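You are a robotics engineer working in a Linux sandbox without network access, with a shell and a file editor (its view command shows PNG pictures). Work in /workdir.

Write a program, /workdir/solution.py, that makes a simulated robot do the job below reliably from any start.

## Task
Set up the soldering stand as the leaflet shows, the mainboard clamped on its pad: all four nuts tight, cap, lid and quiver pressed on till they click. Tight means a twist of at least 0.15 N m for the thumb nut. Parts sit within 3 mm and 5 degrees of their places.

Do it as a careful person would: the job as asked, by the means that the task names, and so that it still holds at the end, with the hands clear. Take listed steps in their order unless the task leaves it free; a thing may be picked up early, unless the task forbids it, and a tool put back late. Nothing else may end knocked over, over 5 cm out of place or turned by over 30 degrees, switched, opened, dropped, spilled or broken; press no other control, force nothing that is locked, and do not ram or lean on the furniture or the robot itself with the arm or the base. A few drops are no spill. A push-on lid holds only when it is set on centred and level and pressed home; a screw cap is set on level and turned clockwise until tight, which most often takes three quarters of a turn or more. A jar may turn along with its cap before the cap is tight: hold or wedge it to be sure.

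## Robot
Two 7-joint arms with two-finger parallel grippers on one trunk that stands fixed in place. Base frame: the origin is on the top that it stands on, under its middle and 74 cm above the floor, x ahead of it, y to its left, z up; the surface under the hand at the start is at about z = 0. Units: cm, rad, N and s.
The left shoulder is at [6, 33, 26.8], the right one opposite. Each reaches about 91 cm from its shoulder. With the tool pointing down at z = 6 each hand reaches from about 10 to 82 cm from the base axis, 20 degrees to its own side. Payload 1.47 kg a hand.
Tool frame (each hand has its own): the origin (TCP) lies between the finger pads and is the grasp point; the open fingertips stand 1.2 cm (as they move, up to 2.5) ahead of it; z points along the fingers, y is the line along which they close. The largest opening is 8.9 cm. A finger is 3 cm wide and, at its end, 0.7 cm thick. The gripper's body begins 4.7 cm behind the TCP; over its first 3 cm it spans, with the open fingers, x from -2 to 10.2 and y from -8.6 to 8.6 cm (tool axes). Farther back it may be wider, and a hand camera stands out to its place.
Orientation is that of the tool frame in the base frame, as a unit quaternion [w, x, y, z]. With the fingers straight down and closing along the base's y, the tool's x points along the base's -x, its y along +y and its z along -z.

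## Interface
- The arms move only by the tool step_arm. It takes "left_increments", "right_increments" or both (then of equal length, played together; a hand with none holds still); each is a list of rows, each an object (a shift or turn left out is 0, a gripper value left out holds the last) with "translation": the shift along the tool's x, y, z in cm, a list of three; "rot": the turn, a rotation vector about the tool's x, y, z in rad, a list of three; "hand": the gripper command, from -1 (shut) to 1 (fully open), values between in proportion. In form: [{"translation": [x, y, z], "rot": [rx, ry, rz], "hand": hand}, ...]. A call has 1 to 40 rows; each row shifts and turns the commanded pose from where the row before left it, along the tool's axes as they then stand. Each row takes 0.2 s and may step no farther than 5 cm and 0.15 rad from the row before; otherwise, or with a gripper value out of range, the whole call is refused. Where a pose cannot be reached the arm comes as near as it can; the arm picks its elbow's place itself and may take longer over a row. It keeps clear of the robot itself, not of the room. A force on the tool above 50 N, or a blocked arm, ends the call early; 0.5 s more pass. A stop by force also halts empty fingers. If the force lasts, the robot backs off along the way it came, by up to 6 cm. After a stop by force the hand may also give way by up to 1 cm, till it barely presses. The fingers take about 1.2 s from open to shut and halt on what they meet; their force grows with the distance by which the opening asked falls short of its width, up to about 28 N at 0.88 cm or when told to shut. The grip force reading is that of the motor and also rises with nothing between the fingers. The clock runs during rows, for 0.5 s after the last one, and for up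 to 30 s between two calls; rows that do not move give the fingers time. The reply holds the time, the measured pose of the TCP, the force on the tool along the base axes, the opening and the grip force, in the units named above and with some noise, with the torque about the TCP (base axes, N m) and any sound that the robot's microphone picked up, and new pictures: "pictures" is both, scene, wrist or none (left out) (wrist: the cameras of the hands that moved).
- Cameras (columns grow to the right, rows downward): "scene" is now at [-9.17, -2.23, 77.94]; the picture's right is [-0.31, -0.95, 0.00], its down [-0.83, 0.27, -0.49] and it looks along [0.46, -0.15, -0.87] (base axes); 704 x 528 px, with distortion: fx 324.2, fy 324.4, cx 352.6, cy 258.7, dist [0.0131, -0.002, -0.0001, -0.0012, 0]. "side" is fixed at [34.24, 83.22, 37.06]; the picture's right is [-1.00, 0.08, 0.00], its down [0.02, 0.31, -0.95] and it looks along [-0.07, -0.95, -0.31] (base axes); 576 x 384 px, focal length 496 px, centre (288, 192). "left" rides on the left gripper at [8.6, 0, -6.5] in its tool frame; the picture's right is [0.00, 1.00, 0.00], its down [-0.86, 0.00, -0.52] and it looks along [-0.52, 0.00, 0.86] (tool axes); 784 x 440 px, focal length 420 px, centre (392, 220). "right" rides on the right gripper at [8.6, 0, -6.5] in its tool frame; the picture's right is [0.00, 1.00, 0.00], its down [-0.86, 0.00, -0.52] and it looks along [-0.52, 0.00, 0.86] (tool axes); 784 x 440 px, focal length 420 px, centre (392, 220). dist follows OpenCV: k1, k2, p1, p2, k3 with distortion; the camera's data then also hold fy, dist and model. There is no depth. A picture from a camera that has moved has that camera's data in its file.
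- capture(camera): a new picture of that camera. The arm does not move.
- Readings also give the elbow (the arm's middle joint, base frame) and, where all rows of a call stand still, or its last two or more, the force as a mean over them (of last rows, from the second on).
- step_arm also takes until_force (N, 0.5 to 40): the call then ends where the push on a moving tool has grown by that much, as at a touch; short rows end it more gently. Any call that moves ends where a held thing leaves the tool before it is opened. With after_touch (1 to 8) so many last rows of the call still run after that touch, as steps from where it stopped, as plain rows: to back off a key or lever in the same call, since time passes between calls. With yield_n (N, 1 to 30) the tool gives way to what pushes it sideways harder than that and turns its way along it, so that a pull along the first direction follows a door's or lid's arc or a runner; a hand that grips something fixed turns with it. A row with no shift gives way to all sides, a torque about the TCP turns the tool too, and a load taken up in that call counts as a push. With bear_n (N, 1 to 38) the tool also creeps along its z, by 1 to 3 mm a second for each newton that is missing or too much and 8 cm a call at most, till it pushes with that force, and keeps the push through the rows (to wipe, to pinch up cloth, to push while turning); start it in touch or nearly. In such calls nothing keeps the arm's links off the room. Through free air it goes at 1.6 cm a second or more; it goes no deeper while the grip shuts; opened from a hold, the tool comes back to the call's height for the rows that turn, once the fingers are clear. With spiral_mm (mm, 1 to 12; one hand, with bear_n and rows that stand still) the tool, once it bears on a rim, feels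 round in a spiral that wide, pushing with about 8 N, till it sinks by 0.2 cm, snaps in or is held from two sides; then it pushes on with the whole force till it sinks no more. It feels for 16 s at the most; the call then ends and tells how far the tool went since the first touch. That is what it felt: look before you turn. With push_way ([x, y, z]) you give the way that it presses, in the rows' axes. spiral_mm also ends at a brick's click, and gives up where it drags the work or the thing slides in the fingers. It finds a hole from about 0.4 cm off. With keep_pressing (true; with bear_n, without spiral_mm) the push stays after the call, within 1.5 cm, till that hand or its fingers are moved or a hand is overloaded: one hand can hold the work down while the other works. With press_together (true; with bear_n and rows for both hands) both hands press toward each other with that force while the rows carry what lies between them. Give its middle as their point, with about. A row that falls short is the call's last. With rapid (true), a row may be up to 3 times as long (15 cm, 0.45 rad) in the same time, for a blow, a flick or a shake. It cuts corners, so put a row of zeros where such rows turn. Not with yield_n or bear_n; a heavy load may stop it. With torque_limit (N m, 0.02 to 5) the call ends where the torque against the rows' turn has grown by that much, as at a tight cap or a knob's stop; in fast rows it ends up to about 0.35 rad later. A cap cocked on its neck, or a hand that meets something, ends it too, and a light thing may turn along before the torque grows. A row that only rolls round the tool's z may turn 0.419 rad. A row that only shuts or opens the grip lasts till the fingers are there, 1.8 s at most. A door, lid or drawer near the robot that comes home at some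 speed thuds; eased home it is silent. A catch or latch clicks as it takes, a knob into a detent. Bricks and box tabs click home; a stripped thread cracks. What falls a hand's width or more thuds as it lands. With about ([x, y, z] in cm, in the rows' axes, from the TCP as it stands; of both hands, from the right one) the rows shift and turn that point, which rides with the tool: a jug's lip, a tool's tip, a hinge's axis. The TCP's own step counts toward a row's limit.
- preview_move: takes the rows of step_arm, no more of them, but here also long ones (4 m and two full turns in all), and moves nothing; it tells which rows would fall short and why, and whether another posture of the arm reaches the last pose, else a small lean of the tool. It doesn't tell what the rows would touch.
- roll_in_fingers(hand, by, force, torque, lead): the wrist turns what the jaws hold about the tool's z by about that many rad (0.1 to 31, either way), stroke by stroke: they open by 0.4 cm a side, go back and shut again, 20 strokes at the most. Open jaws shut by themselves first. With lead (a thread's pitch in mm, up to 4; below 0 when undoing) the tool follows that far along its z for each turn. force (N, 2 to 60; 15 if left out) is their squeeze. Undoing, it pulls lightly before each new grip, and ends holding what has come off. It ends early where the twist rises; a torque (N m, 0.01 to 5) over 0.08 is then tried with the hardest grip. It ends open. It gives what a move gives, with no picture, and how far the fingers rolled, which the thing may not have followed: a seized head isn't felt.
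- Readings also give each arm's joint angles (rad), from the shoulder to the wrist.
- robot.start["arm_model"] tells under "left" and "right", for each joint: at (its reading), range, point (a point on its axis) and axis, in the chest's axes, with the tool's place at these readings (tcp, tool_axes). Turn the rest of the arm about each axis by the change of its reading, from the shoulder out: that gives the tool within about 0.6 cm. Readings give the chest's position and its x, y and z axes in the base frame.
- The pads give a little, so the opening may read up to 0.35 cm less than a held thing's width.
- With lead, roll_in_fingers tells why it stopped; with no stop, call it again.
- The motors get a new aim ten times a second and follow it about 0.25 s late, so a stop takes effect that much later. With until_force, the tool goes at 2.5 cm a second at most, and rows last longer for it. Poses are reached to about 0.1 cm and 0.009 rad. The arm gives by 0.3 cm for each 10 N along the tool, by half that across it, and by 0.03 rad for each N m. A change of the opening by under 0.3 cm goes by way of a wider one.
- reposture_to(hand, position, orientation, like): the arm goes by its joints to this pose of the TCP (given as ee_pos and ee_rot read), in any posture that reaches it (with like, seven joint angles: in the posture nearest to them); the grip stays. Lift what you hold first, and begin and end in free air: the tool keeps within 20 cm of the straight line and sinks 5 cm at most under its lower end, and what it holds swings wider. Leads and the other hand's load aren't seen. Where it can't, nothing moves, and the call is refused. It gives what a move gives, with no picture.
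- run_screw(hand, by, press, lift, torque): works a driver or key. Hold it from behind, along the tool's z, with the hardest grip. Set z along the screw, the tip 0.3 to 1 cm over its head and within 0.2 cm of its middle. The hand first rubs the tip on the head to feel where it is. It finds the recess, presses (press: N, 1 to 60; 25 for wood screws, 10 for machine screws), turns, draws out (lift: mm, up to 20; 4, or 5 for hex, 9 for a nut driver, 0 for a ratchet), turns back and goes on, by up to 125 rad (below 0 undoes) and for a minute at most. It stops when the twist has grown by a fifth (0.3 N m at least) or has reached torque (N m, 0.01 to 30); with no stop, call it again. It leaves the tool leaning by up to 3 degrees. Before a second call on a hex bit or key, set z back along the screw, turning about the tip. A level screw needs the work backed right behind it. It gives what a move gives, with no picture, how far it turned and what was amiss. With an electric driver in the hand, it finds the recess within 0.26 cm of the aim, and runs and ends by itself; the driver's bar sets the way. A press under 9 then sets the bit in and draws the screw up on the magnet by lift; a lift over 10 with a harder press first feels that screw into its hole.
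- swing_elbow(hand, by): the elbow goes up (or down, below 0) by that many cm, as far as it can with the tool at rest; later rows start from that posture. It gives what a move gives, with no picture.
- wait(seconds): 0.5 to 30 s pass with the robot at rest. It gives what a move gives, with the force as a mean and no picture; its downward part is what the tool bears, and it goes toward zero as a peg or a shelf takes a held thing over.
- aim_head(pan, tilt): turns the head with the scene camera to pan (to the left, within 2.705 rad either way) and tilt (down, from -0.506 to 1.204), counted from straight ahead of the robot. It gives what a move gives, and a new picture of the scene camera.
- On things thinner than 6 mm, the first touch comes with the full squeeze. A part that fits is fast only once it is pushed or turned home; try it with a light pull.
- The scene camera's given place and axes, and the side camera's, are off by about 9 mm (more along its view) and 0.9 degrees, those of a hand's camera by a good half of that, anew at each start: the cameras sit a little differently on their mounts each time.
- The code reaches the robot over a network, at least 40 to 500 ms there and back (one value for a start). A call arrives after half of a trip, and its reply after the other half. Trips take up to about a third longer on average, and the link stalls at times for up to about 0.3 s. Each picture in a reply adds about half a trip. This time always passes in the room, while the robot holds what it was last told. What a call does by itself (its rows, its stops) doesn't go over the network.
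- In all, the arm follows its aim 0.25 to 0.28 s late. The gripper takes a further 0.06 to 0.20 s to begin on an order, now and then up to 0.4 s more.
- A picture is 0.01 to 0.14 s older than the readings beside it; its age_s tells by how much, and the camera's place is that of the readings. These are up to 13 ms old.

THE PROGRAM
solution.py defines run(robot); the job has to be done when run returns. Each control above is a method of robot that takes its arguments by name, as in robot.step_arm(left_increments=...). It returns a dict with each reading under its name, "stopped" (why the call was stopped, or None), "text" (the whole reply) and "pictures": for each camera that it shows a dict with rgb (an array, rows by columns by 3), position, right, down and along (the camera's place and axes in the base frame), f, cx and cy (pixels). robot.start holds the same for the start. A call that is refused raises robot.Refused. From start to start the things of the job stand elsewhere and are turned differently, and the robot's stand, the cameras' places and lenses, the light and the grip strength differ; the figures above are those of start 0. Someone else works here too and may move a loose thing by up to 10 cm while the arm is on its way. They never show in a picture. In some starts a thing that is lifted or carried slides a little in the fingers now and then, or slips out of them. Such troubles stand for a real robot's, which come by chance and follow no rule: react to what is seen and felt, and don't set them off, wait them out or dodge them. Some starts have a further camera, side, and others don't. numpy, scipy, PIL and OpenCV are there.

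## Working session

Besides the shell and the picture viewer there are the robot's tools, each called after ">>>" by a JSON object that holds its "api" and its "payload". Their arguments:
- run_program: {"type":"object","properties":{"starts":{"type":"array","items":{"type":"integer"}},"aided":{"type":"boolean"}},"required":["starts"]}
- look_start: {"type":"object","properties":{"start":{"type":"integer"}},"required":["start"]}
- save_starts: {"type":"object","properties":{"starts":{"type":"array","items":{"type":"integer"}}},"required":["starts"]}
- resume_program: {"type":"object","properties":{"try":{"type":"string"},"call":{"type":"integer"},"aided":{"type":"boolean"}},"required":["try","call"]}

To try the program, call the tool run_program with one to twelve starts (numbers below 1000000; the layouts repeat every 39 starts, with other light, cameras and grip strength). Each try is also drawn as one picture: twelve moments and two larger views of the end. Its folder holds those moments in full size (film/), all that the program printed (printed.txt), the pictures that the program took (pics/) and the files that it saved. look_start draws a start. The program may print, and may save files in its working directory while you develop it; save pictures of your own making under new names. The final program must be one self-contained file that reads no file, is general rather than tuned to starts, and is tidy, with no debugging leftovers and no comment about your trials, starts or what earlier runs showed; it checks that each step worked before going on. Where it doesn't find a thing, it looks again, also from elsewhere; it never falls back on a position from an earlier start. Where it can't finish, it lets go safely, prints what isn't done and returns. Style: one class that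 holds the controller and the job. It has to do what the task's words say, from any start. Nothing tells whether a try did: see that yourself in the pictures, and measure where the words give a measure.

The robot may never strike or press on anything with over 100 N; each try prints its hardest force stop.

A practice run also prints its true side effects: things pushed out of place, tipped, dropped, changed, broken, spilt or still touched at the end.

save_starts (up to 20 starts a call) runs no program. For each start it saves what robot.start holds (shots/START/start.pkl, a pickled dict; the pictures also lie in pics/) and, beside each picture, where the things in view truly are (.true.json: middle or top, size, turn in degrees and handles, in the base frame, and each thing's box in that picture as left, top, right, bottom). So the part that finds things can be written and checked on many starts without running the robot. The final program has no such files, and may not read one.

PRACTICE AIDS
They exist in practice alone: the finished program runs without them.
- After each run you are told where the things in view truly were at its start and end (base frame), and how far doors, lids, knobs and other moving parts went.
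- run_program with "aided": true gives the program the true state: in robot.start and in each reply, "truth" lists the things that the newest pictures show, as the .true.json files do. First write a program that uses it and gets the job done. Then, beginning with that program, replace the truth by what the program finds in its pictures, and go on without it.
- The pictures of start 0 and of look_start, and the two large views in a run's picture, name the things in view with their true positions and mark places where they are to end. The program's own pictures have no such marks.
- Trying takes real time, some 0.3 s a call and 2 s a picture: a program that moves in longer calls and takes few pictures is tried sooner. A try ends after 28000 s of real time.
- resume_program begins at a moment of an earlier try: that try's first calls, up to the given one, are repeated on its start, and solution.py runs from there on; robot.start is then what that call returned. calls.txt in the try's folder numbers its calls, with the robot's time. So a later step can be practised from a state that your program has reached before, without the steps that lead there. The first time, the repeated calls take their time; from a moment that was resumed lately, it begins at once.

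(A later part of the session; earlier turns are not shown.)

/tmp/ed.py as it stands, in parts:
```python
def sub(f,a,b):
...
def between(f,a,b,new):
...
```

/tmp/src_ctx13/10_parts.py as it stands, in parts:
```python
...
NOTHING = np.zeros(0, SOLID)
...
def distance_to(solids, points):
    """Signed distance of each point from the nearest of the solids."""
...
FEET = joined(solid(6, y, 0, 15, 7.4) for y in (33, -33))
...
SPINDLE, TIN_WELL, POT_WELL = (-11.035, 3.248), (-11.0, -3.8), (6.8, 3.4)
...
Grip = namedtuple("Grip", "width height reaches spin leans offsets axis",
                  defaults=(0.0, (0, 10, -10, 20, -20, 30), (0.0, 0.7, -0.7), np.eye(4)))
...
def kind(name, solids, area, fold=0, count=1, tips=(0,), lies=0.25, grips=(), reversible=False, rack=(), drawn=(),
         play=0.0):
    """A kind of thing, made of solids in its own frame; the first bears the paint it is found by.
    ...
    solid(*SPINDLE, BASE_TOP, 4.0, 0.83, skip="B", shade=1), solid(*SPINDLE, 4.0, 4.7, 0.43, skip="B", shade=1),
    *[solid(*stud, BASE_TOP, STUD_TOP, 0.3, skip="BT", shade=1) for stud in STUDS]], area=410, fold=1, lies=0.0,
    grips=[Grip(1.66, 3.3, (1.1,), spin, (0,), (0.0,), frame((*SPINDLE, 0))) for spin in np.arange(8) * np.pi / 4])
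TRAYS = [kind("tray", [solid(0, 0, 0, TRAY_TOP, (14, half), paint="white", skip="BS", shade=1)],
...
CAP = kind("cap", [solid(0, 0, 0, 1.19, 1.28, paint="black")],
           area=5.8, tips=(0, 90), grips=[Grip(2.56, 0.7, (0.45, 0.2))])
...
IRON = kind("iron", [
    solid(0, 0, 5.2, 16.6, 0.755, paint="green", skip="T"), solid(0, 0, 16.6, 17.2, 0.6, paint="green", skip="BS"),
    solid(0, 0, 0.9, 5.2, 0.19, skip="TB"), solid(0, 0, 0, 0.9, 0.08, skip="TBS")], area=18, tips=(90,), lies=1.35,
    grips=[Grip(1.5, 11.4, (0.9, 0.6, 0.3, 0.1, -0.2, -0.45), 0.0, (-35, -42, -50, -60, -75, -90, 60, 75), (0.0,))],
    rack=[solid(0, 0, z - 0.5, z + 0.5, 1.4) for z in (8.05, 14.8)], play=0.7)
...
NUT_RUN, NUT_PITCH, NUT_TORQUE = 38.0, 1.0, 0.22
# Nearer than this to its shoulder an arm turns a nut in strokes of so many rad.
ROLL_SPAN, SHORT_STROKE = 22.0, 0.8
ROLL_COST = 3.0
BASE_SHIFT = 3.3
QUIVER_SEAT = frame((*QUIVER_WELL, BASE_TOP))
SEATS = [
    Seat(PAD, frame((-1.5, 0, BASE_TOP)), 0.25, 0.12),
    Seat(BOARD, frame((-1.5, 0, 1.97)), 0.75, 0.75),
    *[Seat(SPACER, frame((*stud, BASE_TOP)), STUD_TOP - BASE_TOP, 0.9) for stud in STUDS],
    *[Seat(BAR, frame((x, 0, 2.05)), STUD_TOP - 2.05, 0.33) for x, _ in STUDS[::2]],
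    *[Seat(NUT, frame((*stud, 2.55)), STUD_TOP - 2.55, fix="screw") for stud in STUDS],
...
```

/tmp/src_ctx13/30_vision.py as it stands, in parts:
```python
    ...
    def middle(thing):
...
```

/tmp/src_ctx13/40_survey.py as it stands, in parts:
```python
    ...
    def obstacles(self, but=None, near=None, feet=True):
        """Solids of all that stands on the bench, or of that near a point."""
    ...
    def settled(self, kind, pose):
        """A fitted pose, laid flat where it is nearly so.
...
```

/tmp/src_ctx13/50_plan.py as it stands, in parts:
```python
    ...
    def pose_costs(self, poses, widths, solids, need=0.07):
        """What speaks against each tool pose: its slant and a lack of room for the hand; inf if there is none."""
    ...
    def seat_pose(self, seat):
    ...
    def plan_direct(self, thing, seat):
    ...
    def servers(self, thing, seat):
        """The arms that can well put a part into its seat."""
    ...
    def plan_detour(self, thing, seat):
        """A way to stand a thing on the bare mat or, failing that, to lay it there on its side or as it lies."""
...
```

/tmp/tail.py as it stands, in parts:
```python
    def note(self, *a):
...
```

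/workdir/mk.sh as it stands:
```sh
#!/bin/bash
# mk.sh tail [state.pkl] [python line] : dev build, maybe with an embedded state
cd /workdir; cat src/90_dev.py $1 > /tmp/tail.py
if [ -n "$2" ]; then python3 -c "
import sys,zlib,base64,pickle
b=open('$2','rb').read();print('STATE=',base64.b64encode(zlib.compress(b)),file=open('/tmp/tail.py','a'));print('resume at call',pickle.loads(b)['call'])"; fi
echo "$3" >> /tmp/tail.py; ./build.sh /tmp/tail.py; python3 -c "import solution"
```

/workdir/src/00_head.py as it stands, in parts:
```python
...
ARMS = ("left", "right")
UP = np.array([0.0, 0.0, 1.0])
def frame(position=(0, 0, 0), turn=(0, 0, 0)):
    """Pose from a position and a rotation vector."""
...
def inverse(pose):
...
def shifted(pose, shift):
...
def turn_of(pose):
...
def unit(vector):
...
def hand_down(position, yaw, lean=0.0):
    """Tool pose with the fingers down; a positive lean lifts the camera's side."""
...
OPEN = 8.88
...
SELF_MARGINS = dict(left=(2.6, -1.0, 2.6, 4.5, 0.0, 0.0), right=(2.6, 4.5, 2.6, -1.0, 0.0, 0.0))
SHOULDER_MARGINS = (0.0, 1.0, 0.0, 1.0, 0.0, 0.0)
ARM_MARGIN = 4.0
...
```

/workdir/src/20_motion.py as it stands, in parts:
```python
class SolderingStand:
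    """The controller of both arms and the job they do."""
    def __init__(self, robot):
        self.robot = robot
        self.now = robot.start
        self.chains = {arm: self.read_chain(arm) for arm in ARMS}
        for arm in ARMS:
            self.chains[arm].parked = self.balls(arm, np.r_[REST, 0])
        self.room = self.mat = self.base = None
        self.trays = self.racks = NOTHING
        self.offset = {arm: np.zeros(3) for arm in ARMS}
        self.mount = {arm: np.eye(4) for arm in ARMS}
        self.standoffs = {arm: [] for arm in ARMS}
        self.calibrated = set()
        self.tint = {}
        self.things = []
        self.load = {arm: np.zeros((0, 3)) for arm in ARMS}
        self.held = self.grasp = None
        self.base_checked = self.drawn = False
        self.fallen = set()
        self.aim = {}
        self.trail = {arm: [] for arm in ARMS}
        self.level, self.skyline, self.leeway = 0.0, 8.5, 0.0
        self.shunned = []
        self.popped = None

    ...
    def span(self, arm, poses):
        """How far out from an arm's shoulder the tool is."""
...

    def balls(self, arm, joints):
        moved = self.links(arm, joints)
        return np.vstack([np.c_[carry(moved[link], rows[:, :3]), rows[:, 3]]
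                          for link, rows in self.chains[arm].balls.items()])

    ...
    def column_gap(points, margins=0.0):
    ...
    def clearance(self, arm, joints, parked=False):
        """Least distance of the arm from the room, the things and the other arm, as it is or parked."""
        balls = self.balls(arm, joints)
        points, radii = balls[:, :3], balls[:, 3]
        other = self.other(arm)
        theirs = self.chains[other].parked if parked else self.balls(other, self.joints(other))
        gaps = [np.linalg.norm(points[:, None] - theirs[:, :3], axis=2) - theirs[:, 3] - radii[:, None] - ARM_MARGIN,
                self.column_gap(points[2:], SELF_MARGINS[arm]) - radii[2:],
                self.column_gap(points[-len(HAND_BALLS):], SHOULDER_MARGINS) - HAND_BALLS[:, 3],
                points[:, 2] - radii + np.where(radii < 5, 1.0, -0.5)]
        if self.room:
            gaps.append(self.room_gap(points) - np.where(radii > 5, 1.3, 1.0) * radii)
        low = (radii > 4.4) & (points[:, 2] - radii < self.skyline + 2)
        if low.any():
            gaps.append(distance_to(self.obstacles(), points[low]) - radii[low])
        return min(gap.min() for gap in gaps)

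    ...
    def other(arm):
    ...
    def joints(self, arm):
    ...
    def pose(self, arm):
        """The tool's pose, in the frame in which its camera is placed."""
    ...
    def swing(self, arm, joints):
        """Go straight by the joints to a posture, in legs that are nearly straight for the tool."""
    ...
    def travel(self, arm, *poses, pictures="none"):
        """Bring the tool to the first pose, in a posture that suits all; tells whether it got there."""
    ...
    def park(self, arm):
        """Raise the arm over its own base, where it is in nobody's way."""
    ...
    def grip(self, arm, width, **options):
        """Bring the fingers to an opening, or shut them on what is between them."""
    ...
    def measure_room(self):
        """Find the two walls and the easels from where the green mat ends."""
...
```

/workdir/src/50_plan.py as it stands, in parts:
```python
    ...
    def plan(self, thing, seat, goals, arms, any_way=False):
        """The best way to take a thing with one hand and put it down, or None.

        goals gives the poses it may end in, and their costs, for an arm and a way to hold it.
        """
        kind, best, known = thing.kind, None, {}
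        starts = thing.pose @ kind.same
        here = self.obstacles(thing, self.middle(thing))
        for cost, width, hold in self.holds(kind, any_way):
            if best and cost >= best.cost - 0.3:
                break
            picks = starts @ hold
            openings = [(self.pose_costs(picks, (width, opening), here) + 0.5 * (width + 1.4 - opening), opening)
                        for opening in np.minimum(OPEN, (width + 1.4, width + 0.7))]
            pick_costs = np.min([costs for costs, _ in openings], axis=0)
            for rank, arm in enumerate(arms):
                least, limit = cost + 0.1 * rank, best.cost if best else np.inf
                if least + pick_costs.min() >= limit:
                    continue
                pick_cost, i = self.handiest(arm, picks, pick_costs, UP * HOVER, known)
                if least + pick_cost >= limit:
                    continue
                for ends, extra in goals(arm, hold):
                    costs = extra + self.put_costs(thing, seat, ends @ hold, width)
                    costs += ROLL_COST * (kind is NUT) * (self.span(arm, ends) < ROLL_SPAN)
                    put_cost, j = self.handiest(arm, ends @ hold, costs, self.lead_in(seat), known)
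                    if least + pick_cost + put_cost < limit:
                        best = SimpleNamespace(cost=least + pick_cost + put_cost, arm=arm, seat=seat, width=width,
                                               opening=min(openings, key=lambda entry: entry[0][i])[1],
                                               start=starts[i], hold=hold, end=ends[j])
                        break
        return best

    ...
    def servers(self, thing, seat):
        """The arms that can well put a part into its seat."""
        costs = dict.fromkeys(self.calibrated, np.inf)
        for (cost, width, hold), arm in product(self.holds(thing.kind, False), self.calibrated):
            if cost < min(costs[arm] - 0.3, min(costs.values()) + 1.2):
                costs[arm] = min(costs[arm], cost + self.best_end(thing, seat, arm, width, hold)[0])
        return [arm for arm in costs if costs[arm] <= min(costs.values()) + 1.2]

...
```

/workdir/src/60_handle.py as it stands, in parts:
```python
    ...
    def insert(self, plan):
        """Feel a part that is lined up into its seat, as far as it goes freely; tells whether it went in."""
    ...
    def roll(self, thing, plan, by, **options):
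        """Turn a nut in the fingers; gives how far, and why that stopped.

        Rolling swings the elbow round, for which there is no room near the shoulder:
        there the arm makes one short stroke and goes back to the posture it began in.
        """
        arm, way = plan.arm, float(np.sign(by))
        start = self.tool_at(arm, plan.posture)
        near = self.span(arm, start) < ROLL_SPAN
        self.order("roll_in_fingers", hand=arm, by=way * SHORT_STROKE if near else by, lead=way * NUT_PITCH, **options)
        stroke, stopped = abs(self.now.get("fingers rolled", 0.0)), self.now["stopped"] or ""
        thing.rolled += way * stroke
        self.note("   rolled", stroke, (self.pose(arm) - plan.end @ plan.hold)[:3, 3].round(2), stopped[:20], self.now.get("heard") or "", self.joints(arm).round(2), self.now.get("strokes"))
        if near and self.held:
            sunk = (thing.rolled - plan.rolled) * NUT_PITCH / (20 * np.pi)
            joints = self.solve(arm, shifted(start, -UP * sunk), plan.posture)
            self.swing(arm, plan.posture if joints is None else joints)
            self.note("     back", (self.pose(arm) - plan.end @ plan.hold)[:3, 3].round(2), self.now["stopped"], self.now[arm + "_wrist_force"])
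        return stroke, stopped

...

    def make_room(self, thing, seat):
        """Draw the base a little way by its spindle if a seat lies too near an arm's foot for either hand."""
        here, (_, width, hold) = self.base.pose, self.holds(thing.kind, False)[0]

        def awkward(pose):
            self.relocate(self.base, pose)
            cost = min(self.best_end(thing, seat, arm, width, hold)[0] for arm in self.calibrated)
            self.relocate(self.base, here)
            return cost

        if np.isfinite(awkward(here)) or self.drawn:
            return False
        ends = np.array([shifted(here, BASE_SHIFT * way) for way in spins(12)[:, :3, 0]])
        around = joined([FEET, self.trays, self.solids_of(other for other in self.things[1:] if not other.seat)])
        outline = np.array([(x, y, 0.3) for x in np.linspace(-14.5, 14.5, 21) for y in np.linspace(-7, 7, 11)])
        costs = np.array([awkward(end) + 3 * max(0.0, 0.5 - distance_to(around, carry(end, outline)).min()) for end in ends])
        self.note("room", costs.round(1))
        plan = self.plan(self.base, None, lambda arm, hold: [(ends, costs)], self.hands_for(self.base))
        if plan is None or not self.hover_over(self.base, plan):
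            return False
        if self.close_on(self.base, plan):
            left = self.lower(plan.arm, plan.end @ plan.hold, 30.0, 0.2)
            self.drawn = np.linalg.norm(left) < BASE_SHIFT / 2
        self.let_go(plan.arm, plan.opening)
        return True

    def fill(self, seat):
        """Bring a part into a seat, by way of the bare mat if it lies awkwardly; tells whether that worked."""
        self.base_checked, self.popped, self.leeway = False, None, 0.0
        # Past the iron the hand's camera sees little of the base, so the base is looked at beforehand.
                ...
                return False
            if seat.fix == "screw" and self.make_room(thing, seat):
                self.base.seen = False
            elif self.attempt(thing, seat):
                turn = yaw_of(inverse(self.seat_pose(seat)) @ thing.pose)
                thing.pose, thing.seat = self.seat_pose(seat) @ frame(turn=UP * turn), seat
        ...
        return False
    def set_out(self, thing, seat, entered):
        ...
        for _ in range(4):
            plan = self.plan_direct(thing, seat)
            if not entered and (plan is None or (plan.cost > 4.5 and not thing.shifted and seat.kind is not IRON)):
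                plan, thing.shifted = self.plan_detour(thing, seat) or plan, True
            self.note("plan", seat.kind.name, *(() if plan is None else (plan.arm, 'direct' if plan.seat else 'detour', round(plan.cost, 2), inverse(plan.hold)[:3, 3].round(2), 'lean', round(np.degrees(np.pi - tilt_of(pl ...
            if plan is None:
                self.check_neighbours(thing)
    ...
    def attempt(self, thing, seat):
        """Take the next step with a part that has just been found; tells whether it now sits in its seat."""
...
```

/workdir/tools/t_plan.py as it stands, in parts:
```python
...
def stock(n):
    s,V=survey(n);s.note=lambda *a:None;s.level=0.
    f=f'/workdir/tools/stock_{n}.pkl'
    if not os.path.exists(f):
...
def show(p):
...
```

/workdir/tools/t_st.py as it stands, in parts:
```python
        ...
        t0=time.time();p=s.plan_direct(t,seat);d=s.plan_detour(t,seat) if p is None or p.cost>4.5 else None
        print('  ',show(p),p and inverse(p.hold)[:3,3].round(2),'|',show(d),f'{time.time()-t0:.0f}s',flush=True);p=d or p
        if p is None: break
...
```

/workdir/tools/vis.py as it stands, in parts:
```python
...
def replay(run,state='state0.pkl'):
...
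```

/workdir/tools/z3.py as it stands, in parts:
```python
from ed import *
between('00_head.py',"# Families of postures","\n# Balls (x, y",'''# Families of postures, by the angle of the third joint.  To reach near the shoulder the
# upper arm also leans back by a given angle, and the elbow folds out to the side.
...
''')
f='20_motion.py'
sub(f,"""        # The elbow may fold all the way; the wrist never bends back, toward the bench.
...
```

>>> {"api": "run_program", "payload": {"starts": [262,254]}}

```text
start 262: the program ran to its end; ended at 145 s after 66 calls; force stops 1, the hardest at 50 N; side effects: none; picture: runs/028_start262/film.png
truly, at the start (base frame, cm): soldering stand base middle [23.3, -22.0, 2.4], turned -90.0 degrees; small heat pad middle [37.5, 18.9, 0.8], turned 43.0 degrees; customer mainboard middle [17.6, 0.7, 1.5], turned -88.0 degrees; black spacer middle [20.4, 6.4, 1.0], turned 171.0 degrees; black spacer middle [37.7, -7.1, 0.5], turned -92.0 degrees; black spacer middle [24.1, -5.0, 0.7], turned -7.0 degrees; black spacer middle [39.7, -3.8, 0.8], turned -65.0 degrees; clamp bar middle [34.0, 6.1, 1.6], turned 2.0 degrees; clamp bar middle [38.6, 6.3, 1.6], turned 2.0 degrees; large solder reel middle [28.8, -64.6, 1.7], turned 97.0 degrees; sealed rosin tin middle [14.4, -45.9, 1.4], turned -93.0 degrees; brass wool pot middle [5.3, -17.4, 1.4], turned 138.0 degrees; tip wiper middle [36.2, -15.1, 0.7], turned 99.0 degrees; cordless iron middle [26.8, -59.6, 2.1], turned -88.0 degrees; thumb nut middle [46.6, 2.9, 0.7], turned -84.0 degrees; thumb nut middle [2.9, -11.0, 0.7], turned -170.0 degrees
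truly, at the end (base frame, cm): soldering stand base middle [23.6, -22.0, 2.4], turned -91.0 degrees; small heat pad middle [37.5, 18.9, 0.8], turned 43.0 degrees; customer mainboard middle [17.6, 0.7, 1.5], turned -88.0 degrees; black spacer middle [20.4, 6.4, 1.0], turned 171.0 degrees; black spacer middle [37.7, -7.1, 0.5], turned -92.0 degrees; black spacer middle [24.1, -5.0, 0.7], turned -7.0 degrees; black spacer middle [39.7, -3.8, 0.8], turned -65.0 degrees; clamp bar middle [34.0, 6.1, 1.6], turned 2.0 degrees; clamp bar middle [38.6, 6.3, 1.6], turned 2.0 degrees; large solder reel middle [28.8, -64.6, 1.7], turned 97.0 degrees; sealed rosin tin middle [14.4, -45.9, 1.4], turned -93.0 degrees; brass wool pot middle [5.3, -17.4, 1.4], turned 138.0 degrees; tip wiper middle [36.2, -15.1, 0.7], turned 99.0 degrees; cordless iron middle [26.8, -59.6, 2.1], turned -88.0 degrees; thumb nut middle [46.6, 2.9, 0.7], turned -84.0 degrees; thumb nut middle [2.9, -11.0, 0.7], turned -170.0 degrees

start 254: the program ran to its end; ended at 186 s after 87 calls; force stops 0; side effects: none; picture: runs/028_start254/film.png
truly, at the start (base frame, cm): soldering stand base middle [28.3, -37.0, 2.4], turned -90.0 degrees; small heat pad middle [18.1, 2.7, 0.8], turned -32.0 degrees; customer mainboard middle [22.3, -14.7, 1.5], turned -90.0 degrees; black spacer middle [16.1, -39.2, 0.5], turned -104.0 degrees; black spacer middle [44.1, -39.2, 0.5], turned 119.0 degrees; black spacer middle [28.1, 5.0, 0.5], turned 95.0 degrees; black spacer middle [15.4, -33.2, 0.5], turned 96.0 degrees; clamp bar middle [38.9, -9.9, 1.6], turned 0.0 degrees; clamp bar middle [43.5, -9.9, 1.6], turned 0.0 degrees; large solder reel middle [45.6, -63.9, 1.4], turned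 50.0 degrees; sealed rosin tin middle [29.6, -70.8, 1.4], turned 83.0 degrees; brass wool pot middle [10.8, -67.9, 1.9], turned 94.0 degrees; tip wiper middle [42.4, -46.2, 0.7], turned -23.0 degrees; cordless iron middle [19.2, -76.0, 2.1], turned -100.0 degrees; thumb nut middle [39.3, -25.1, 0.7], turned 34.0 degrees; thumb nut middle [50.7, -7.0, 0.7], turned 64.0 degrees
truly, at the end (base frame, cm): soldering stand base middle [28.3, -37.0, 2.4], turned -90.0 degrees; small heat pad middle [18.1, 2.7, 0.8], turned -32.0 degrees; customer mainboard middle [22.3, -14.7, 1.5], turned -90.0 degrees; black spacer middle [16.1, -39.2, 0.5], turned -104.0 degrees; black spacer middle [28.1, 5.0, 0.5], turned 95.0 degrees; black spacer middle [34.3, 5.2, 0.5], turned 158.0 degrees; clamp bar middle [38.9, -9.9, 1.6], turned 0.0 degrees; clamp bar middle [43.5, -9.9, 1.6], turned 0.0 degrees; large solder reel middle [45.6, -63.9, 1.4], turned 50.0 degrees; sealed rosin tin middle [29.6, -70.8, 1.4], turned 83.0 degrees; brass wool pot middle [10.8, -67.9, 1.9], turned 94.0 degrees; tip wiper middle [42.4, -46.2, 0.7], turned -23.0 degrees; cordless iron middle [19.2, -76.0, 2.1], turned -100.0 degrees; thumb nut middle [39.3, -25.1, 0.7], turned 34.0 degrees; thumb nut middle [50.7, -7.0, 0.7], turned 64.0 degrees; thumb nut middle [39.7, 7.2, 0.7], turned 167.0 degrees
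```

```bash
cd /workdir; grep -v "^ *$" runs/028_start254/printed.txt | tail -22 | cut -c1-330; grep -A8 "close_on<make_room" runs/028_start262/log.txt | cut -c1-420 | head -12; grep -n "make_room" runs/028_start262/calls.txt | head -0; sed -n 56,62p runs/028_start262/calls.txt | cut -c1-300
```

```text
79.5 #44     quiver [ 10.1 -58.6   0.5] 0 0.78
79.5 #44     quiver [ 10.1 -58.6   0.5] 0 0.76
79.5 #44     quiver [ 34.  -25.5   0.2] 1 0.4
79.5 #44     quiver [ 33.9 -27.    0.8] 2 0.36
79.5 #44     quiver [ 33.9 -44.1   1.6] 79 0.35
79.5 #44     quiver [21.5  2.8  0.2] 2 0.19
117.5 #51 locate spacer [ 15.34 -33.31   0.03] 0 0.85
117.5 #51 plan right [0.65 0.   3.12] [[0.87, -0.03, -0.5, 16.33], [-0.03, -1.0, 0.02, -33.34], [-0.5, 0.0, -0.87, 3.07], [0.0, 0.0, 0.0, 1.0]]
2.8 0 [ 18.89 -33.34   6.11] ["right hand would fall short: row 2 (row 2: the arm would meet the robot's body; short by 2.5 cm and 0.0 rad; no clear posture reaches the last pose from here)"]
2.8 -2.9 [ 18.89 -33.34   6.11] ["right hand would fall short: row 2 (row 2: the arm would meet the robot's body; short by 1.7 cm and 0.0 rad; no clear posture reaches the last pose from here)"]
5.0 0 [ 18.89 -33.34   6.11] ["right hand would fall short: row 2 (row 2: the arm would meet the robot's body; short by 2.0 cm and 0.0 rad; no clear posture reaches the last pose from here)"]
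5.0 -2.9 [ 18.89 -33.34   6.11] ["right hand would fall short: row 2 (row 2: the arm would meet the robot's body; short by 1.3 cm and 0.0 rad; no clear posture reaches the last pose from here)"]
7.0 0 [ 18.89 -33.34   6.1 ] ["right hand would fall short: row 2 (row 2: the arm would meet the robot's body; short by 1.3 cm and 0.0 rad; no clear posture reaches the last pose from here)"]
7.0 -2.9 [ 18.89 -33.34   6.1 ] ["right hand would fall short: row 2 (row 2: the arm would meet the robot's body; short by 0.9 cm and 0.0 rad; no clear posture reaches the last pose from here)"]
8.8 0 [ 18.89 -33.34   6.1 ] ["right hand would fall short: row 2 (row 2: the arm would meet the robot's body; short by 0.3 cm and 0.0 rad; no clear posture reaches the last pose from here)"]
8.8 -2.9 [ 18.89 -33.34   6.1 ] ['every row is in reach']
148.9 #62 hover True
148.9 #62 follow spacer [-0.1   0.04  0.  ] 0.0 0.85
156.3 #65 hold spacer [ 0.22 -0.01  2.77] change [-0.11 -0.01 -0.  ] [ 0.    -0.004 -0.   ] 0.81
156.3 #65 seize True 1.41
157.8 #66 ODD step_arm lower<lift<run<<module><_run None right hand out of reach, approached as far as the arm can: row 3 (row 3: the arm would meet the robot's body; short by 0.4 cm and 0.0 rad)
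186.3 #79 locate spacer [34.23  5.15  0.1 ] 1 0.86
#55 t124.4 step_arm r n7 lower<close_on<make_room<run {'until_force': 4.0} -> [26.52, -11.04, 6.07] F[0.2, -0.2, -0.3] w3.13 g0.0 q[0.8, -0.22, 0.02, 2.84, 0.0, 0.53, -0.75] | None | 
#56 t127.5 step_arm r n12 lower<close_on<make_room<run {'until_force': 3.0} -> [26.54, -10.99, 4.73] F[-0.3, -0.3, 0.2] w3.13 g0.0 q[0.8, -0.17, 0.02, 2.84, 0.0, 0.47, -0.75] | None | 
#57 t129.0 step_arm r n1 grip<close_on<make_room<run< {} -> [26.49, -10.98, 4.74] F[-3.7, 1.3, 0.4] w1.8 g28.0 q[0.8, -0.17, 0.02, 2.84, 0.01, 0.47, -0.75] | None | 
#58 t131.0 step_arm r n17 lower<make_room<run<<module> {'until_force': 30.0} -> [27.05, -11.1, 4.67] F[2.2, -2.0, -0.1] w1.8 g28.1 q[0.8, -0.15, 0.01, 2.83, 0.01, 0.48, -0.77] | row 6 (right hand): the force on the tool passed its limit at 50 N (the readings are from after the stop) | stops so far: 1, the hardest at 50 N
#59 t132.3 step_arm r n1 grip<let_go<make_room<run<<m {} -> [26.93, -11.06, 4.66] F[0.4, -0.5, -0.1] w3.09 g0.0 q[0.8, -0.15, 0.01, 2.83, 0.01, 0.48, -0.77] | None | stops so far: 1, the hardest at 50 N
#60 t134.0 step_arm r n5 let_go<make_room<run<<module {} -> [26.96, -11.19, 9.23] F[0.0, -0.3, 0.3] w3.09 g0.1 q[0.79, -0.32, 0.01, 2.8, 0.01, 0.67, -0.77] | None | stops so far: 1, the hardest at 50 N
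#61 t135.3 step_arm r n2 rise<views_from<views_on<loc {} -> [27.13, -11.25, 13.91] F[-0.3, -0.3, -0.6] w3.09 g0.1 q[0.79, -0.44, 0.01, 2.74, 0.01, 0.86, -0.78] | None | stops so far: 1, the hardest at 50 N
#62 t137.2 step_arm r n1 grip<views_from<views_on<loc {} -> [27.14, -11.24, 13.88] F[0.2, 0.3, -0.3] w8.88 g0.1 q[0.79, -0.44, 0.01, 2.74, 0.01, 0.86, -0.78] | None | stops so far: 1, the hardest at 50 N
#63 t138.8 reposture_to r n0 swing<assume<approach<travel {} -> [17.2, -17.2, 25.4] F[-0.2, -0.8, 0.2] w8.88 g0.1 q[0.96, -1.07, -0.0, 2.73, -0.0, 1.48, -1.51] | None | stops so far: 1, the hardest at 50 N
#64 t139.7 step_arm r n1 look<views_from<views_on<loc {} -> [17.2, -17.19, 25.4] F[-0.1, -0.4, -0.4] w8.88 g0.0 q[0.96, -1.06, -0.0, 2.73, -0.0, 1.48, -1.51] | None | stops so far: 1, the hardest at 50 N
#65 t144.2 reposture_to r n0 swing<assume<approach<travel {} -> [25.38, -29.78, 25.48] F[0.1, -0.2, 0.1] w8.88 g0.1 q[0.18, -1.05, -0.01, 2.72, -0.0, 1.47, 1.49] | None | stops so far: 1, the hardest at 50 N
56 127.5 s step_arm
57 129.0 s step_arm
58 131.0 s step_arm
59 132.3 s step_arm
60 134.0 s step_arm
61 135.3 s step_arm
62 137.2 s step_arm
```

```bash
cd /workdir; cat > ex11.py <<'E'
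def run(robot):
    s=SolderingStand(robot);s.cap=420
    try:
        for arm in ARMS: s.park(arm)
        s.measure_room();s.trays=NOTHING
        s.things=[]
        out=unit(np.array([13.3,9.7,0]));foot=np.array([6,-33,0.]);a0=np.arctan2(out[1],out[0])+np.pi
        def probe(arm,tag):
            for dy in (0,.6,-.6,1.2,-1.2):
                res=[]
                for z in (5.2,9.5):
                    a=hand_down(foot+out*24+UP*z,a0+dy);b=shifted(a,-out*14)
                    rows=s.rows(s.pose(arm),a,30);ch=inverse(s.pose(arm))@a
                    rows=[{'translation':ch[:3,3].tolist(),'rot':turn_of(ch).tolist()},{'translation':((-out*14)@a[:3,:3]).tolist()}]
                    r=robot.preview_move(**{arm+'_increments':rows})
                    t=' '.join(l for l in r['text'].split('\n') if 'short' in l)
                    m=re.findall(r'row (\d): ([^;]*); short by ([\d.]+) cm',t)
                    res.append([(k,w[-14:],round(10+float(c),1)) for k,w,c in m] or t[:80])
                print(tag,dy,res,flush=True)
        s.grip('left',3.0)
        print(s.travel('left',hand_down(foot+out*24+UP*14,a0)),s.joints('left').round(2),s.joints('right').round(2))
        probe('left','parked')
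        for q1,q2 in ((-.5,-.5),(-1.0,-.5),(.4,-.5),(0,-.9),(-.6,-.9)):
            q=s.joints('right');q[0]=q1;q[1]=q2;q[2]=0;q[3]=1.65-(q2+.5)*0;q[4]=0;q[5]=2.0
            if s.clearance('right',q)>1 and s.swing('right',q): probe('left',f'right {q1} {q2}')
            else: print('skip',q1,q2,s.clearance('right',q))
    except TimeoutError: s.note('RESULT TIME CAP')
    finally: print(' '*3000)
E
./mk.sh ex11.py
```

```text
(no output)
```

>>> {"api": "run_program", "payload": {"starts": [262]}}

```text
start 262: the program ran to its end; ended at 38 s after 72 calls; force stops 0; side effects: none; picture: runs/029_start262/film.png
truly, at the start (base frame, cm): soldering stand base middle [23.3, -22.0, 2.4], turned -90.0 degrees; small heat pad middle [37.5, 18.9, 0.8], turned 43.0 degrees; customer mainboard middle [17.6, 0.7, 1.5], turned -88.0 degrees; black spacer middle [20.4, 6.4, 1.0], turned 171.0 degrees; black spacer middle [37.7, -7.1, 0.5], turned -92.0 degrees; black spacer middle [24.1, -5.0, 0.7], turned -7.0 degrees; black spacer middle [39.7, -3.8, 0.8], turned -65.0 degrees; clamp bar middle [34.0, 6.1, 1.6], turned 2.0 degrees; clamp bar middle [38.6, 6.3, 1.6], turned 2.0 degrees; large solder reel middle [28.8, -64.6, 1.7], turned 97.0 degrees; sealed rosin tin middle [14.4, -45.9, 1.4], turned -93.0 degrees; brass wool pot middle [5.3, -17.4, 1.4], turned 138.0 degrees; tip wiper middle [36.2, -15.1, 0.7], turned 99.0 degrees; cordless iron middle [26.8, -59.6, 2.1], turned -88.0 degrees; thumb nut middle [46.6, 2.9, 0.7], turned -84.0 degrees; thumb nut middle [2.9, -11.0, 0.7], turned -170.0 degrees
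truly, at the end (base frame, cm): soldering stand base middle [23.3, -22.0, 2.4], turned -90.0 degrees; small heat pad middle [37.5, 18.9, 0.8], turned 43.0 degrees; customer mainboard middle [17.6, 0.7, 1.5], turned -88.0 degrees; black spacer middle [20.4, 6.4, 1.0], turned 171.0 degrees; black spacer middle [37.7, -7.1, 0.5], turned -92.0 degrees; black spacer middle [24.1, -5.0, 0.7], turned -7.0 degrees; black spacer middle [39.7, -3.8, 0.8], turned -65.0 degrees; clamp bar middle [34.0, 6.1, 1.6], turned 2.0 degrees; clamp bar middle [38.6, 6.3, 1.6], turned 2.0 degrees; large solder reel middle [28.8, -64.6, 1.7], turned 97.0 degrees; sealed rosin tin middle [14.4, -45.9, 1.4], turned -93.0 degrees; brass wool pot middle [5.3, -17.4, 1.4], turned 138.0 degrees; tip wiper middle [36.2, -15.1, 0.7], turned 99.0 degrees; cordless iron middle [26.8, -59.6, 2.1], turned -88.0 degrees; thumb nut middle [46.6, 2.9, 0.7], turned -84.0 degrees; thumb nut middle [2.9, -11.0, 0.7], turned -170.0 degrees
```

```bash
cd /workdir; grep -v "^ *$" runs/029_start262/printed.txt | cut -c1-230
```

```text
True [ 1.2   0.37  0.01  1.82 -0.    0.96  1.84] [-0.01 -0.5   0.01  1.65  0.    2.    2.54]
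parked 0 [[('2', ' the other arm', 12.5)], [('2', ' the other arm', 12.3)]]
parked 0.6 [[('2', ' the other arm', 13.1)], [('2', ' the other arm', 12.4)]]
parked -0.6 [[('2', ' the other arm', 12.3)], [('2', ' the other arm', 12.3)]]
parked 1.2 [[('2', ' the other arm', 13.7)], [('2', "e robot's body", 12.6)]]
parked -1.2 [[('2', "e robot's body", 13.7)], [('2', ' the other arm', 13.2)]]
right -0.5 -0.5 0 [[('2', ' the other arm', 16.4)], [('2', ' the other arm', 16.3)]]
right -0.5 -0.5 0.6 [[('2', ' the other arm', 16.4)], [('2', ' the other arm', 16.2)]]
right -0.5 -0.5 -0.6 [[('2', ' the other arm', 16.3)], [('2', ' the other arm', 16.3)]]
right -0.5 -0.5 1.2 [[('2', ' the other arm', 16.7)], [('2', ' the other arm', 16.4)]]
right -0.5 -0.5 -1.2 [[('2', ' the other arm', 16.3)], [('2', ' the other arm', 16.3)]]
right -1.0 -0.5 0 [[('2', ' the other arm', 17.8)], [('2', ' the other arm', 18.0)]]
right -1.0 -0.5 0.6 [[('2', ' the other arm', 17.8)], [('2', ' the other arm', 18.0)]]
right -1.0 -0.5 -0.6 [[('2', ' the other arm', 17.9)], [('2', ' the other arm', 17.9)]]
right -1.0 -0.5 1.2 [[('2', ' the other arm', 18.0)], [('2', ' the other arm', 18.0)]]
right -1.0 -0.5 -1.2 [[('2', ' the other arm', 18.0)], [('2', ' the other arm', 19.1)]]
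right 0.4 -0.5 0 [[('2', "e robot's body", 12.4)], [('2', ' the other arm', 12.5)]]
right 0.4 -0.5 0.6 [[('2', "e robot's body", 12.4)], [('2', ' the other arm', 12.4)]]
right 0.4 -0.5 -0.6 [[('2', "e robot's body", 11.6)], [('2', ' the other arm', 11.7)]]
right 0.4 -0.5 1.2 [[('2', "e robot's body", 13.2)], [('2', "e robot's body", 12.6)]]
right 0.4 -0.5 -1.2 [[('2', "e robot's body", 13.7)], [('2', "e robot's body", 13.3)]]
right 0 -0.9 0 [[('2', ' the other arm', 12.7)], [('2', ' the other arm', 12.3)]]
right 0 -0.9 0.6 [[('2', ' the other arm', 13.2)], [('2', ' the other arm', 12.4)]]
right 0 -0.9 -0.6 [[('2', ' the other arm', 12.5)], [('2', ' the other arm', 12.2)]]
right 0 -0.9 1.2 [[('2', ' the other arm', 13.8)], [('2', "e robot's body", 12.6)]]
right 0 -0.9 -1.2 [[('2', "e robot's body", 13.7)], [('2', ' the other arm', 13.2)]]
right -0.6 -0.9 0 [[('2', ' the other arm', 17.0)], [('2', ' the other arm', 17.1)]]
right -0.6 -0.9 0.6 [[('2', ' the other arm', 17.0)], [('2', ' the other arm', 17.0)]]
right -0.6 -0.9 -0.6 [[('2', ' the other arm', 17.0)], [('2', ' the other arm', 17.0)]]
right -0.6 -0.9 1.2 [[('2', ' the other arm', 17.1)], [('2', ' the other arm', 17.1)]]
right -0.6 -0.9 -1.2 [[('2', ' the other arm', 17.0)], [('2', ' the other arm', 17.6)]]
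```

```bash
cd /workdir/tools; cat > /tmp/e1.py <<'E'
import sys; sys.path.insert(0,'/workdir/tools')
from ed import *
between('60_handle.py','    def make_room(self','    def fill(self','')
sub('60_handle.py','''            if seat.fix == "screw" and self.make_room(thing, seat):
                self.base.seen = False
            elif self.attempt(thing, seat):
''','''            if self.attempt(thing, seat):
''')
sub('10_parts.py','''area=410, fold=1, lies=0.0,
    grips=[Grip(1.66, 3.3, (1.1,), spin, (0,), (0.0,), frame((*SPINDLE, 0))) for spin in np.arange(8) * np.pi / 4])''','area=410, fold=1, lies=0.0)')
sub('10_parts.py','BASE_SHIFT = 3.3\n','')
sub('20_motion.py','self.base_checked = self.drawn = False','self.base_checked = False\n        self.margins = SELF_MARGINS')
sub('20_motion.py','self.column_gap(points[2:], SELF_MARGINS[arm])','self.column_gap(points[2:], self.margins[arm])')
sub('50_plan.py','SELF_MARGINS[arm]','self.margins[arm]')
sub('00_head.py','''SHOULDER_MARGINS =''','''# Ahead of the other arm's shoulder, where its motor does not stand out, these will do.
CLOSE_MARGINS = dict(left=(2.6, -1.0, 2.6, 1.5, 0.0, 0.0), right=(2.6, 1.5, 2.6, -1.0, 0.0, 0.0))
SHOULDER_MARGINS =''')
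sub('50_plan.py','return [arm for arm in costs if costs[arm] <= min(costs.values()) + 1.2]','return [arm for arm in costs if costs[arm] < min(costs.values()) + 1.2]')
sub('60_handle.py','''            plan = self.plan_direct(thing, seat)
            if not entered''','''            plan = self.plan_direct(thing, seat)
            if plan is None and self.margins is SELF_MARGINS and not self.servers(thing, seat):
                self.margins = CLOSE_MARGINS
                continue
            if not entered''')
sub('60_handle.py','self.base_checked, self.popped, self.leeway = False, None, 0.0','self.base_checked, self.popped, self.leeway, self.margins = False, None, 0.0, SELF_MARGINS')
sub('60_handle.py','''        near = self.span(arm, start) < ROLL_SPAN
''','''        near = self.hemmed_in(arm, start)
''')
sub('60_handle.py','''        Rolling swings the elbow round, for which there is no room near the shoulder:
''','''        Rolling swings the elbow and the camera round, for which there is no room near a shoulder:
''')
sub('50_plan.py','(self.span(arm, ends) < ROLL_SPAN)','self.hemmed_in(arm, ends)')
sub('20_motion.py','''    def balls(self, arm, joints):''','''    def hemmed_in(self, arm, poses):
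        """Whether the tool is too near either shoulder to roll freely."""
        return (self.span(arm, poses) < ROLL_SPANS[0]) | (self.span(self.other(arm), poses) < ROLL_SPANS[1])

    def balls(self, arm, joints):''')
sub('10_parts.py','''# Nearer than this to its shoulder an arm turns a nut in strokes of so many rad.
ROLL_SPAN, SHORT_STROKE = 22.0, 0.8''','''# Nearer than this to its own or the other shoulder, an arm turns a nut in strokes of so many rad.
ROLL_SPANS, SHORT_STROKE = (22.0, 19.0), 0.8''')
sub('50_plan.py','''        here = self.obstacles(thing, self.middle(thing))
''','''        here = self.obstacles(thing, self.middle(thing))
        # Opening draws the fingertips back, so wide open they get nearest to an arm's foot.
        gapes = (5.6, 4.0, 1.4, 0.7) if distance_to(FEET, self.middle(thing)) < 3.5 else (1.4, 0.7)
''')
sub('50_plan.py','''            openings = [(self.pose_costs(picks, (width, opening), here) + 0.5 * (width + 1.4 - opening), opening)
                        for opening in np.minimum(OPEN, (width + 1.4, width + 0.7))]''','''            openings = [(self.pose_costs(picks, (width, opening), here) + 0.5 * (width + gapes[0] - opening), opening)
                        for opening in np.minimum(OPEN, np.add(width, gapes))]''')
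E
python3 /tmp/e1.py; cd ..; grep -n "ROLL_SPAN\b\|drawn\|BASE_SHIFT" src/*.py; ./mk.sh ex8.py "" "TCAP=2900;SCAP=600"; cd tools; cat > /tmp/a.py <<'E'
import sys; sys.path.insert(0,'/workdir/tools')
from t_rec import *
run,k0=sys.argv[1],int(sys.argv[2])
s,L,view=replay(run,f'state{k0}.pkl');s.note=lambda *a:None;s.shunned=[]
for k in range(k0,20):
    seat=SEATS[k];s.margins=SELF_MARGINS;t0=time.time()
    c=[t for t in s.things if t.kind is seat.kind and t.seat is None];t=max(c,key=lambda t:t.score) if k!=k0 or len(sys.argv)<4 else min(c,key=lambda t:np.linalg.norm(t.pose[:2,3]-eval(sys.argv[3])))
    t.pose=s.settled(t.kind,t.pose);out=[k,t.kind.name,t.pose[:3,3].round(1)]
    for i in range(4):
        p=s.plan_direct(t,seat)
        if p is None and s.margins is SELF_MARGINS and not s.servers(t,seat): s.margins=CLOSE_MARGINS;out.append('CLOSE');continue
        if p is None or (p.cost>4.5 and not t.shifted and t.kind is not IRON):
            out.append('('+show(p)+')');p=s.plan_detour(t,seat) or p;t.shifted=True
        out.append(show(p)+(f' open{p.opening:.1f} x{(p.end@p.hold)[:2,0].round(1)}' if p else ''))
        if p is None or p.seat: break
        t.pose=s.settled(t.kind,p.end)
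    print(*out,f'{time.time()-t0:.0f}s',flush=True)
    t.pose,t.seat=s.seat_pose(seat),seat
E
(timeout 280 python3 /tmp/a.py 027_start262 10 > /tmp/o1 2>&1 & timeout 280 python3 /tmp/a.py 027_start254 4 "(15.4,-33.2)" > /tmp/o2 2>&1; wait); cat /tmp/o1 /tmp/o2
```

```text
src/10_parts.py:182:def kind(name, solids, area, fold=0, count=1, tips=(0,), lies=0.25, grips=(), reversible=False, rack=(), drawn=(),
src/10_parts.py:211:                           spacing=spacing, rests=rests, same=same, rims=np.concatenate([rims(solids, spacing), *drawn]),
src/10_parts.py:243:    rack=[solid(0, 0, -1.0, -0.22, (2.0, 1.2))], drawn=[outline_of(BOARD_EDGE, -0.12, 0.25)])
10 nut [  3.  -11.1   0. ] CLOSE (l c5.4 sl[0, 0]) l c1.2 sl[10, 10] DETOUR off[0.1 0.  2.9] to[49. 14.] tilt0 open3.6 x[ 0.9 -0.5] l c3.6 sl[0, 0] open3.6 x[1. 0.] 8s
11 nut [10.9 19.8  0. ] (NONE) l c1.6 sl[10, 10] DETOUR off[-0.6  0.   2.9] to[49. 14.] tilt0 open3.6 x[ 0.9 -0.5] l c0.3 sl[0, 0] open3.6 x[ 0.3 -1. ] 7s
12 tin [ 14.5 -45.9   0.5] r c1.3 sl[10, 10] open5.1 x[0.5 0.9] 2s
13 reel [ 28.8 -64.6   0.4] r c0.2 sl[5, 0] open6.6 x[0.7 0.7] 0s
14 cap [ 25.5 -45.4   0.5] r c0.0 sl[0, 0] open4.0 x[0.7 0.7] 0s
15 wiper [ 36.3 -15.2   0. ] CLOSE l c3.2 sl[10, 10] open5.8 x[1. 0.] 4s
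16 pot [  5.4 -17.4   0. ] r c1.4 sl[10, 10] open6.2 x[1.  0.3] 2s
17 lid [ 50.8 -54.2   0. ] r c0.0 sl[0, 0] open6.4 x[1.  0.3] 0s
18 quiver [ 19.9 -70.8   0. ] r c0.3 sl[0, 0] open3.3 x[1. 0.] 0s
19 iron [ 35.4 -58.8   2.1] r c3.5 sl[15, 51] open2.9 x[-0.6  0.1] 0s
4 spacer [ 15.4 -33.4   0.1] (r c5.8 sl[20, 20]) r c3.4 sl[30, 30] DETOUR off[0.6 0.  3.1] to[34.  5.] tilt0 open7.0 x[0.4 0.7] r c0.3 sl[0, 0] open2.8 x[ 0.7 -0.7] 71s
5 spacer [28.1  5.1  0.1] r c0.0 sl[0, 0] open2.8 x[ 1.  -0.3] 0s
6 bar [38.9 -9.9  1.4] r c0.6 sl[0, 0] open2.8 x[1. 0.] 0s
7 bar [43.5 -9.9  1.4] r c1.4 sl[0, 0] open2.8 x[1. 0.] 0s
8 nut [39.8  7.1  0.1] (l c5.2 sl[11, 0]) l c0.3 sl[1, 10] DETOUR off[0.1 0.  2.6] to[50.  5.] tilt0 open3.6 x[ 0.9 -0.5] l c4.9 sl[0, 0] open3.6 x[ 0.3 -1. ] 5s
9 nut [ 39.5 -25.1  -0. ] r c1.6 sl[10, 0] open3.6 x[1. 0.] 0s
10 nut [31.6 -6.4  0.6] r c3.2 sl[0, 0] open3.6 x[ 1.  -0.3] 1s
11 nut [50.5 -6.9  0.1] r c0.0 sl[0, 0] open3.6 x[ 1.  -0.3] 0s
12 tin [ 29.5 -70.9   0.6] r c0.2 sl[0, 0] open5.1 x[1.  0.3] 0s
13 reel [ 45.5 -63.9   0.1] r c0.0 sl[0, 0] open6.6 x[1.  0.3] 0s
14 cap [ 42.8 -77.5   0.1] r c0.2 sl[0, 0] open4.0 x[1.  0.3] 0s
15 wiper [ 42.4 -46.2   0.1] r c0.9 sl[0, 0] open5.8 x[1. 0.] 0s
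16 pot [ 10.7 -68.    0.2] r c0.1 sl[2, 0] open6.2 x[ 0.9 -0.5] 0s
17 lid [ 41.9 -32.1   0.1] r c0.3 sl[0, 0] open6.4 x[ 0.9 -0.5] 0s
18 quiver [ 10.2 -58.6   0.6] r c0.0 sl[0, 0] open3.3 x[1. 0.] 0s
19 iron [ 27.6 -77.6   2.1] r c3.2 sl[15, 50] open2.9 x[-0.6 -0. ] 0s
```

```bash
cd /workdir; ./mk.sh ex8.py "" "TCAP=2900;SCAP=600"; rm -rf /tmp/src_ctx13b; cp -r src /tmp/src_ctx13b
```

```text
(no output)
```

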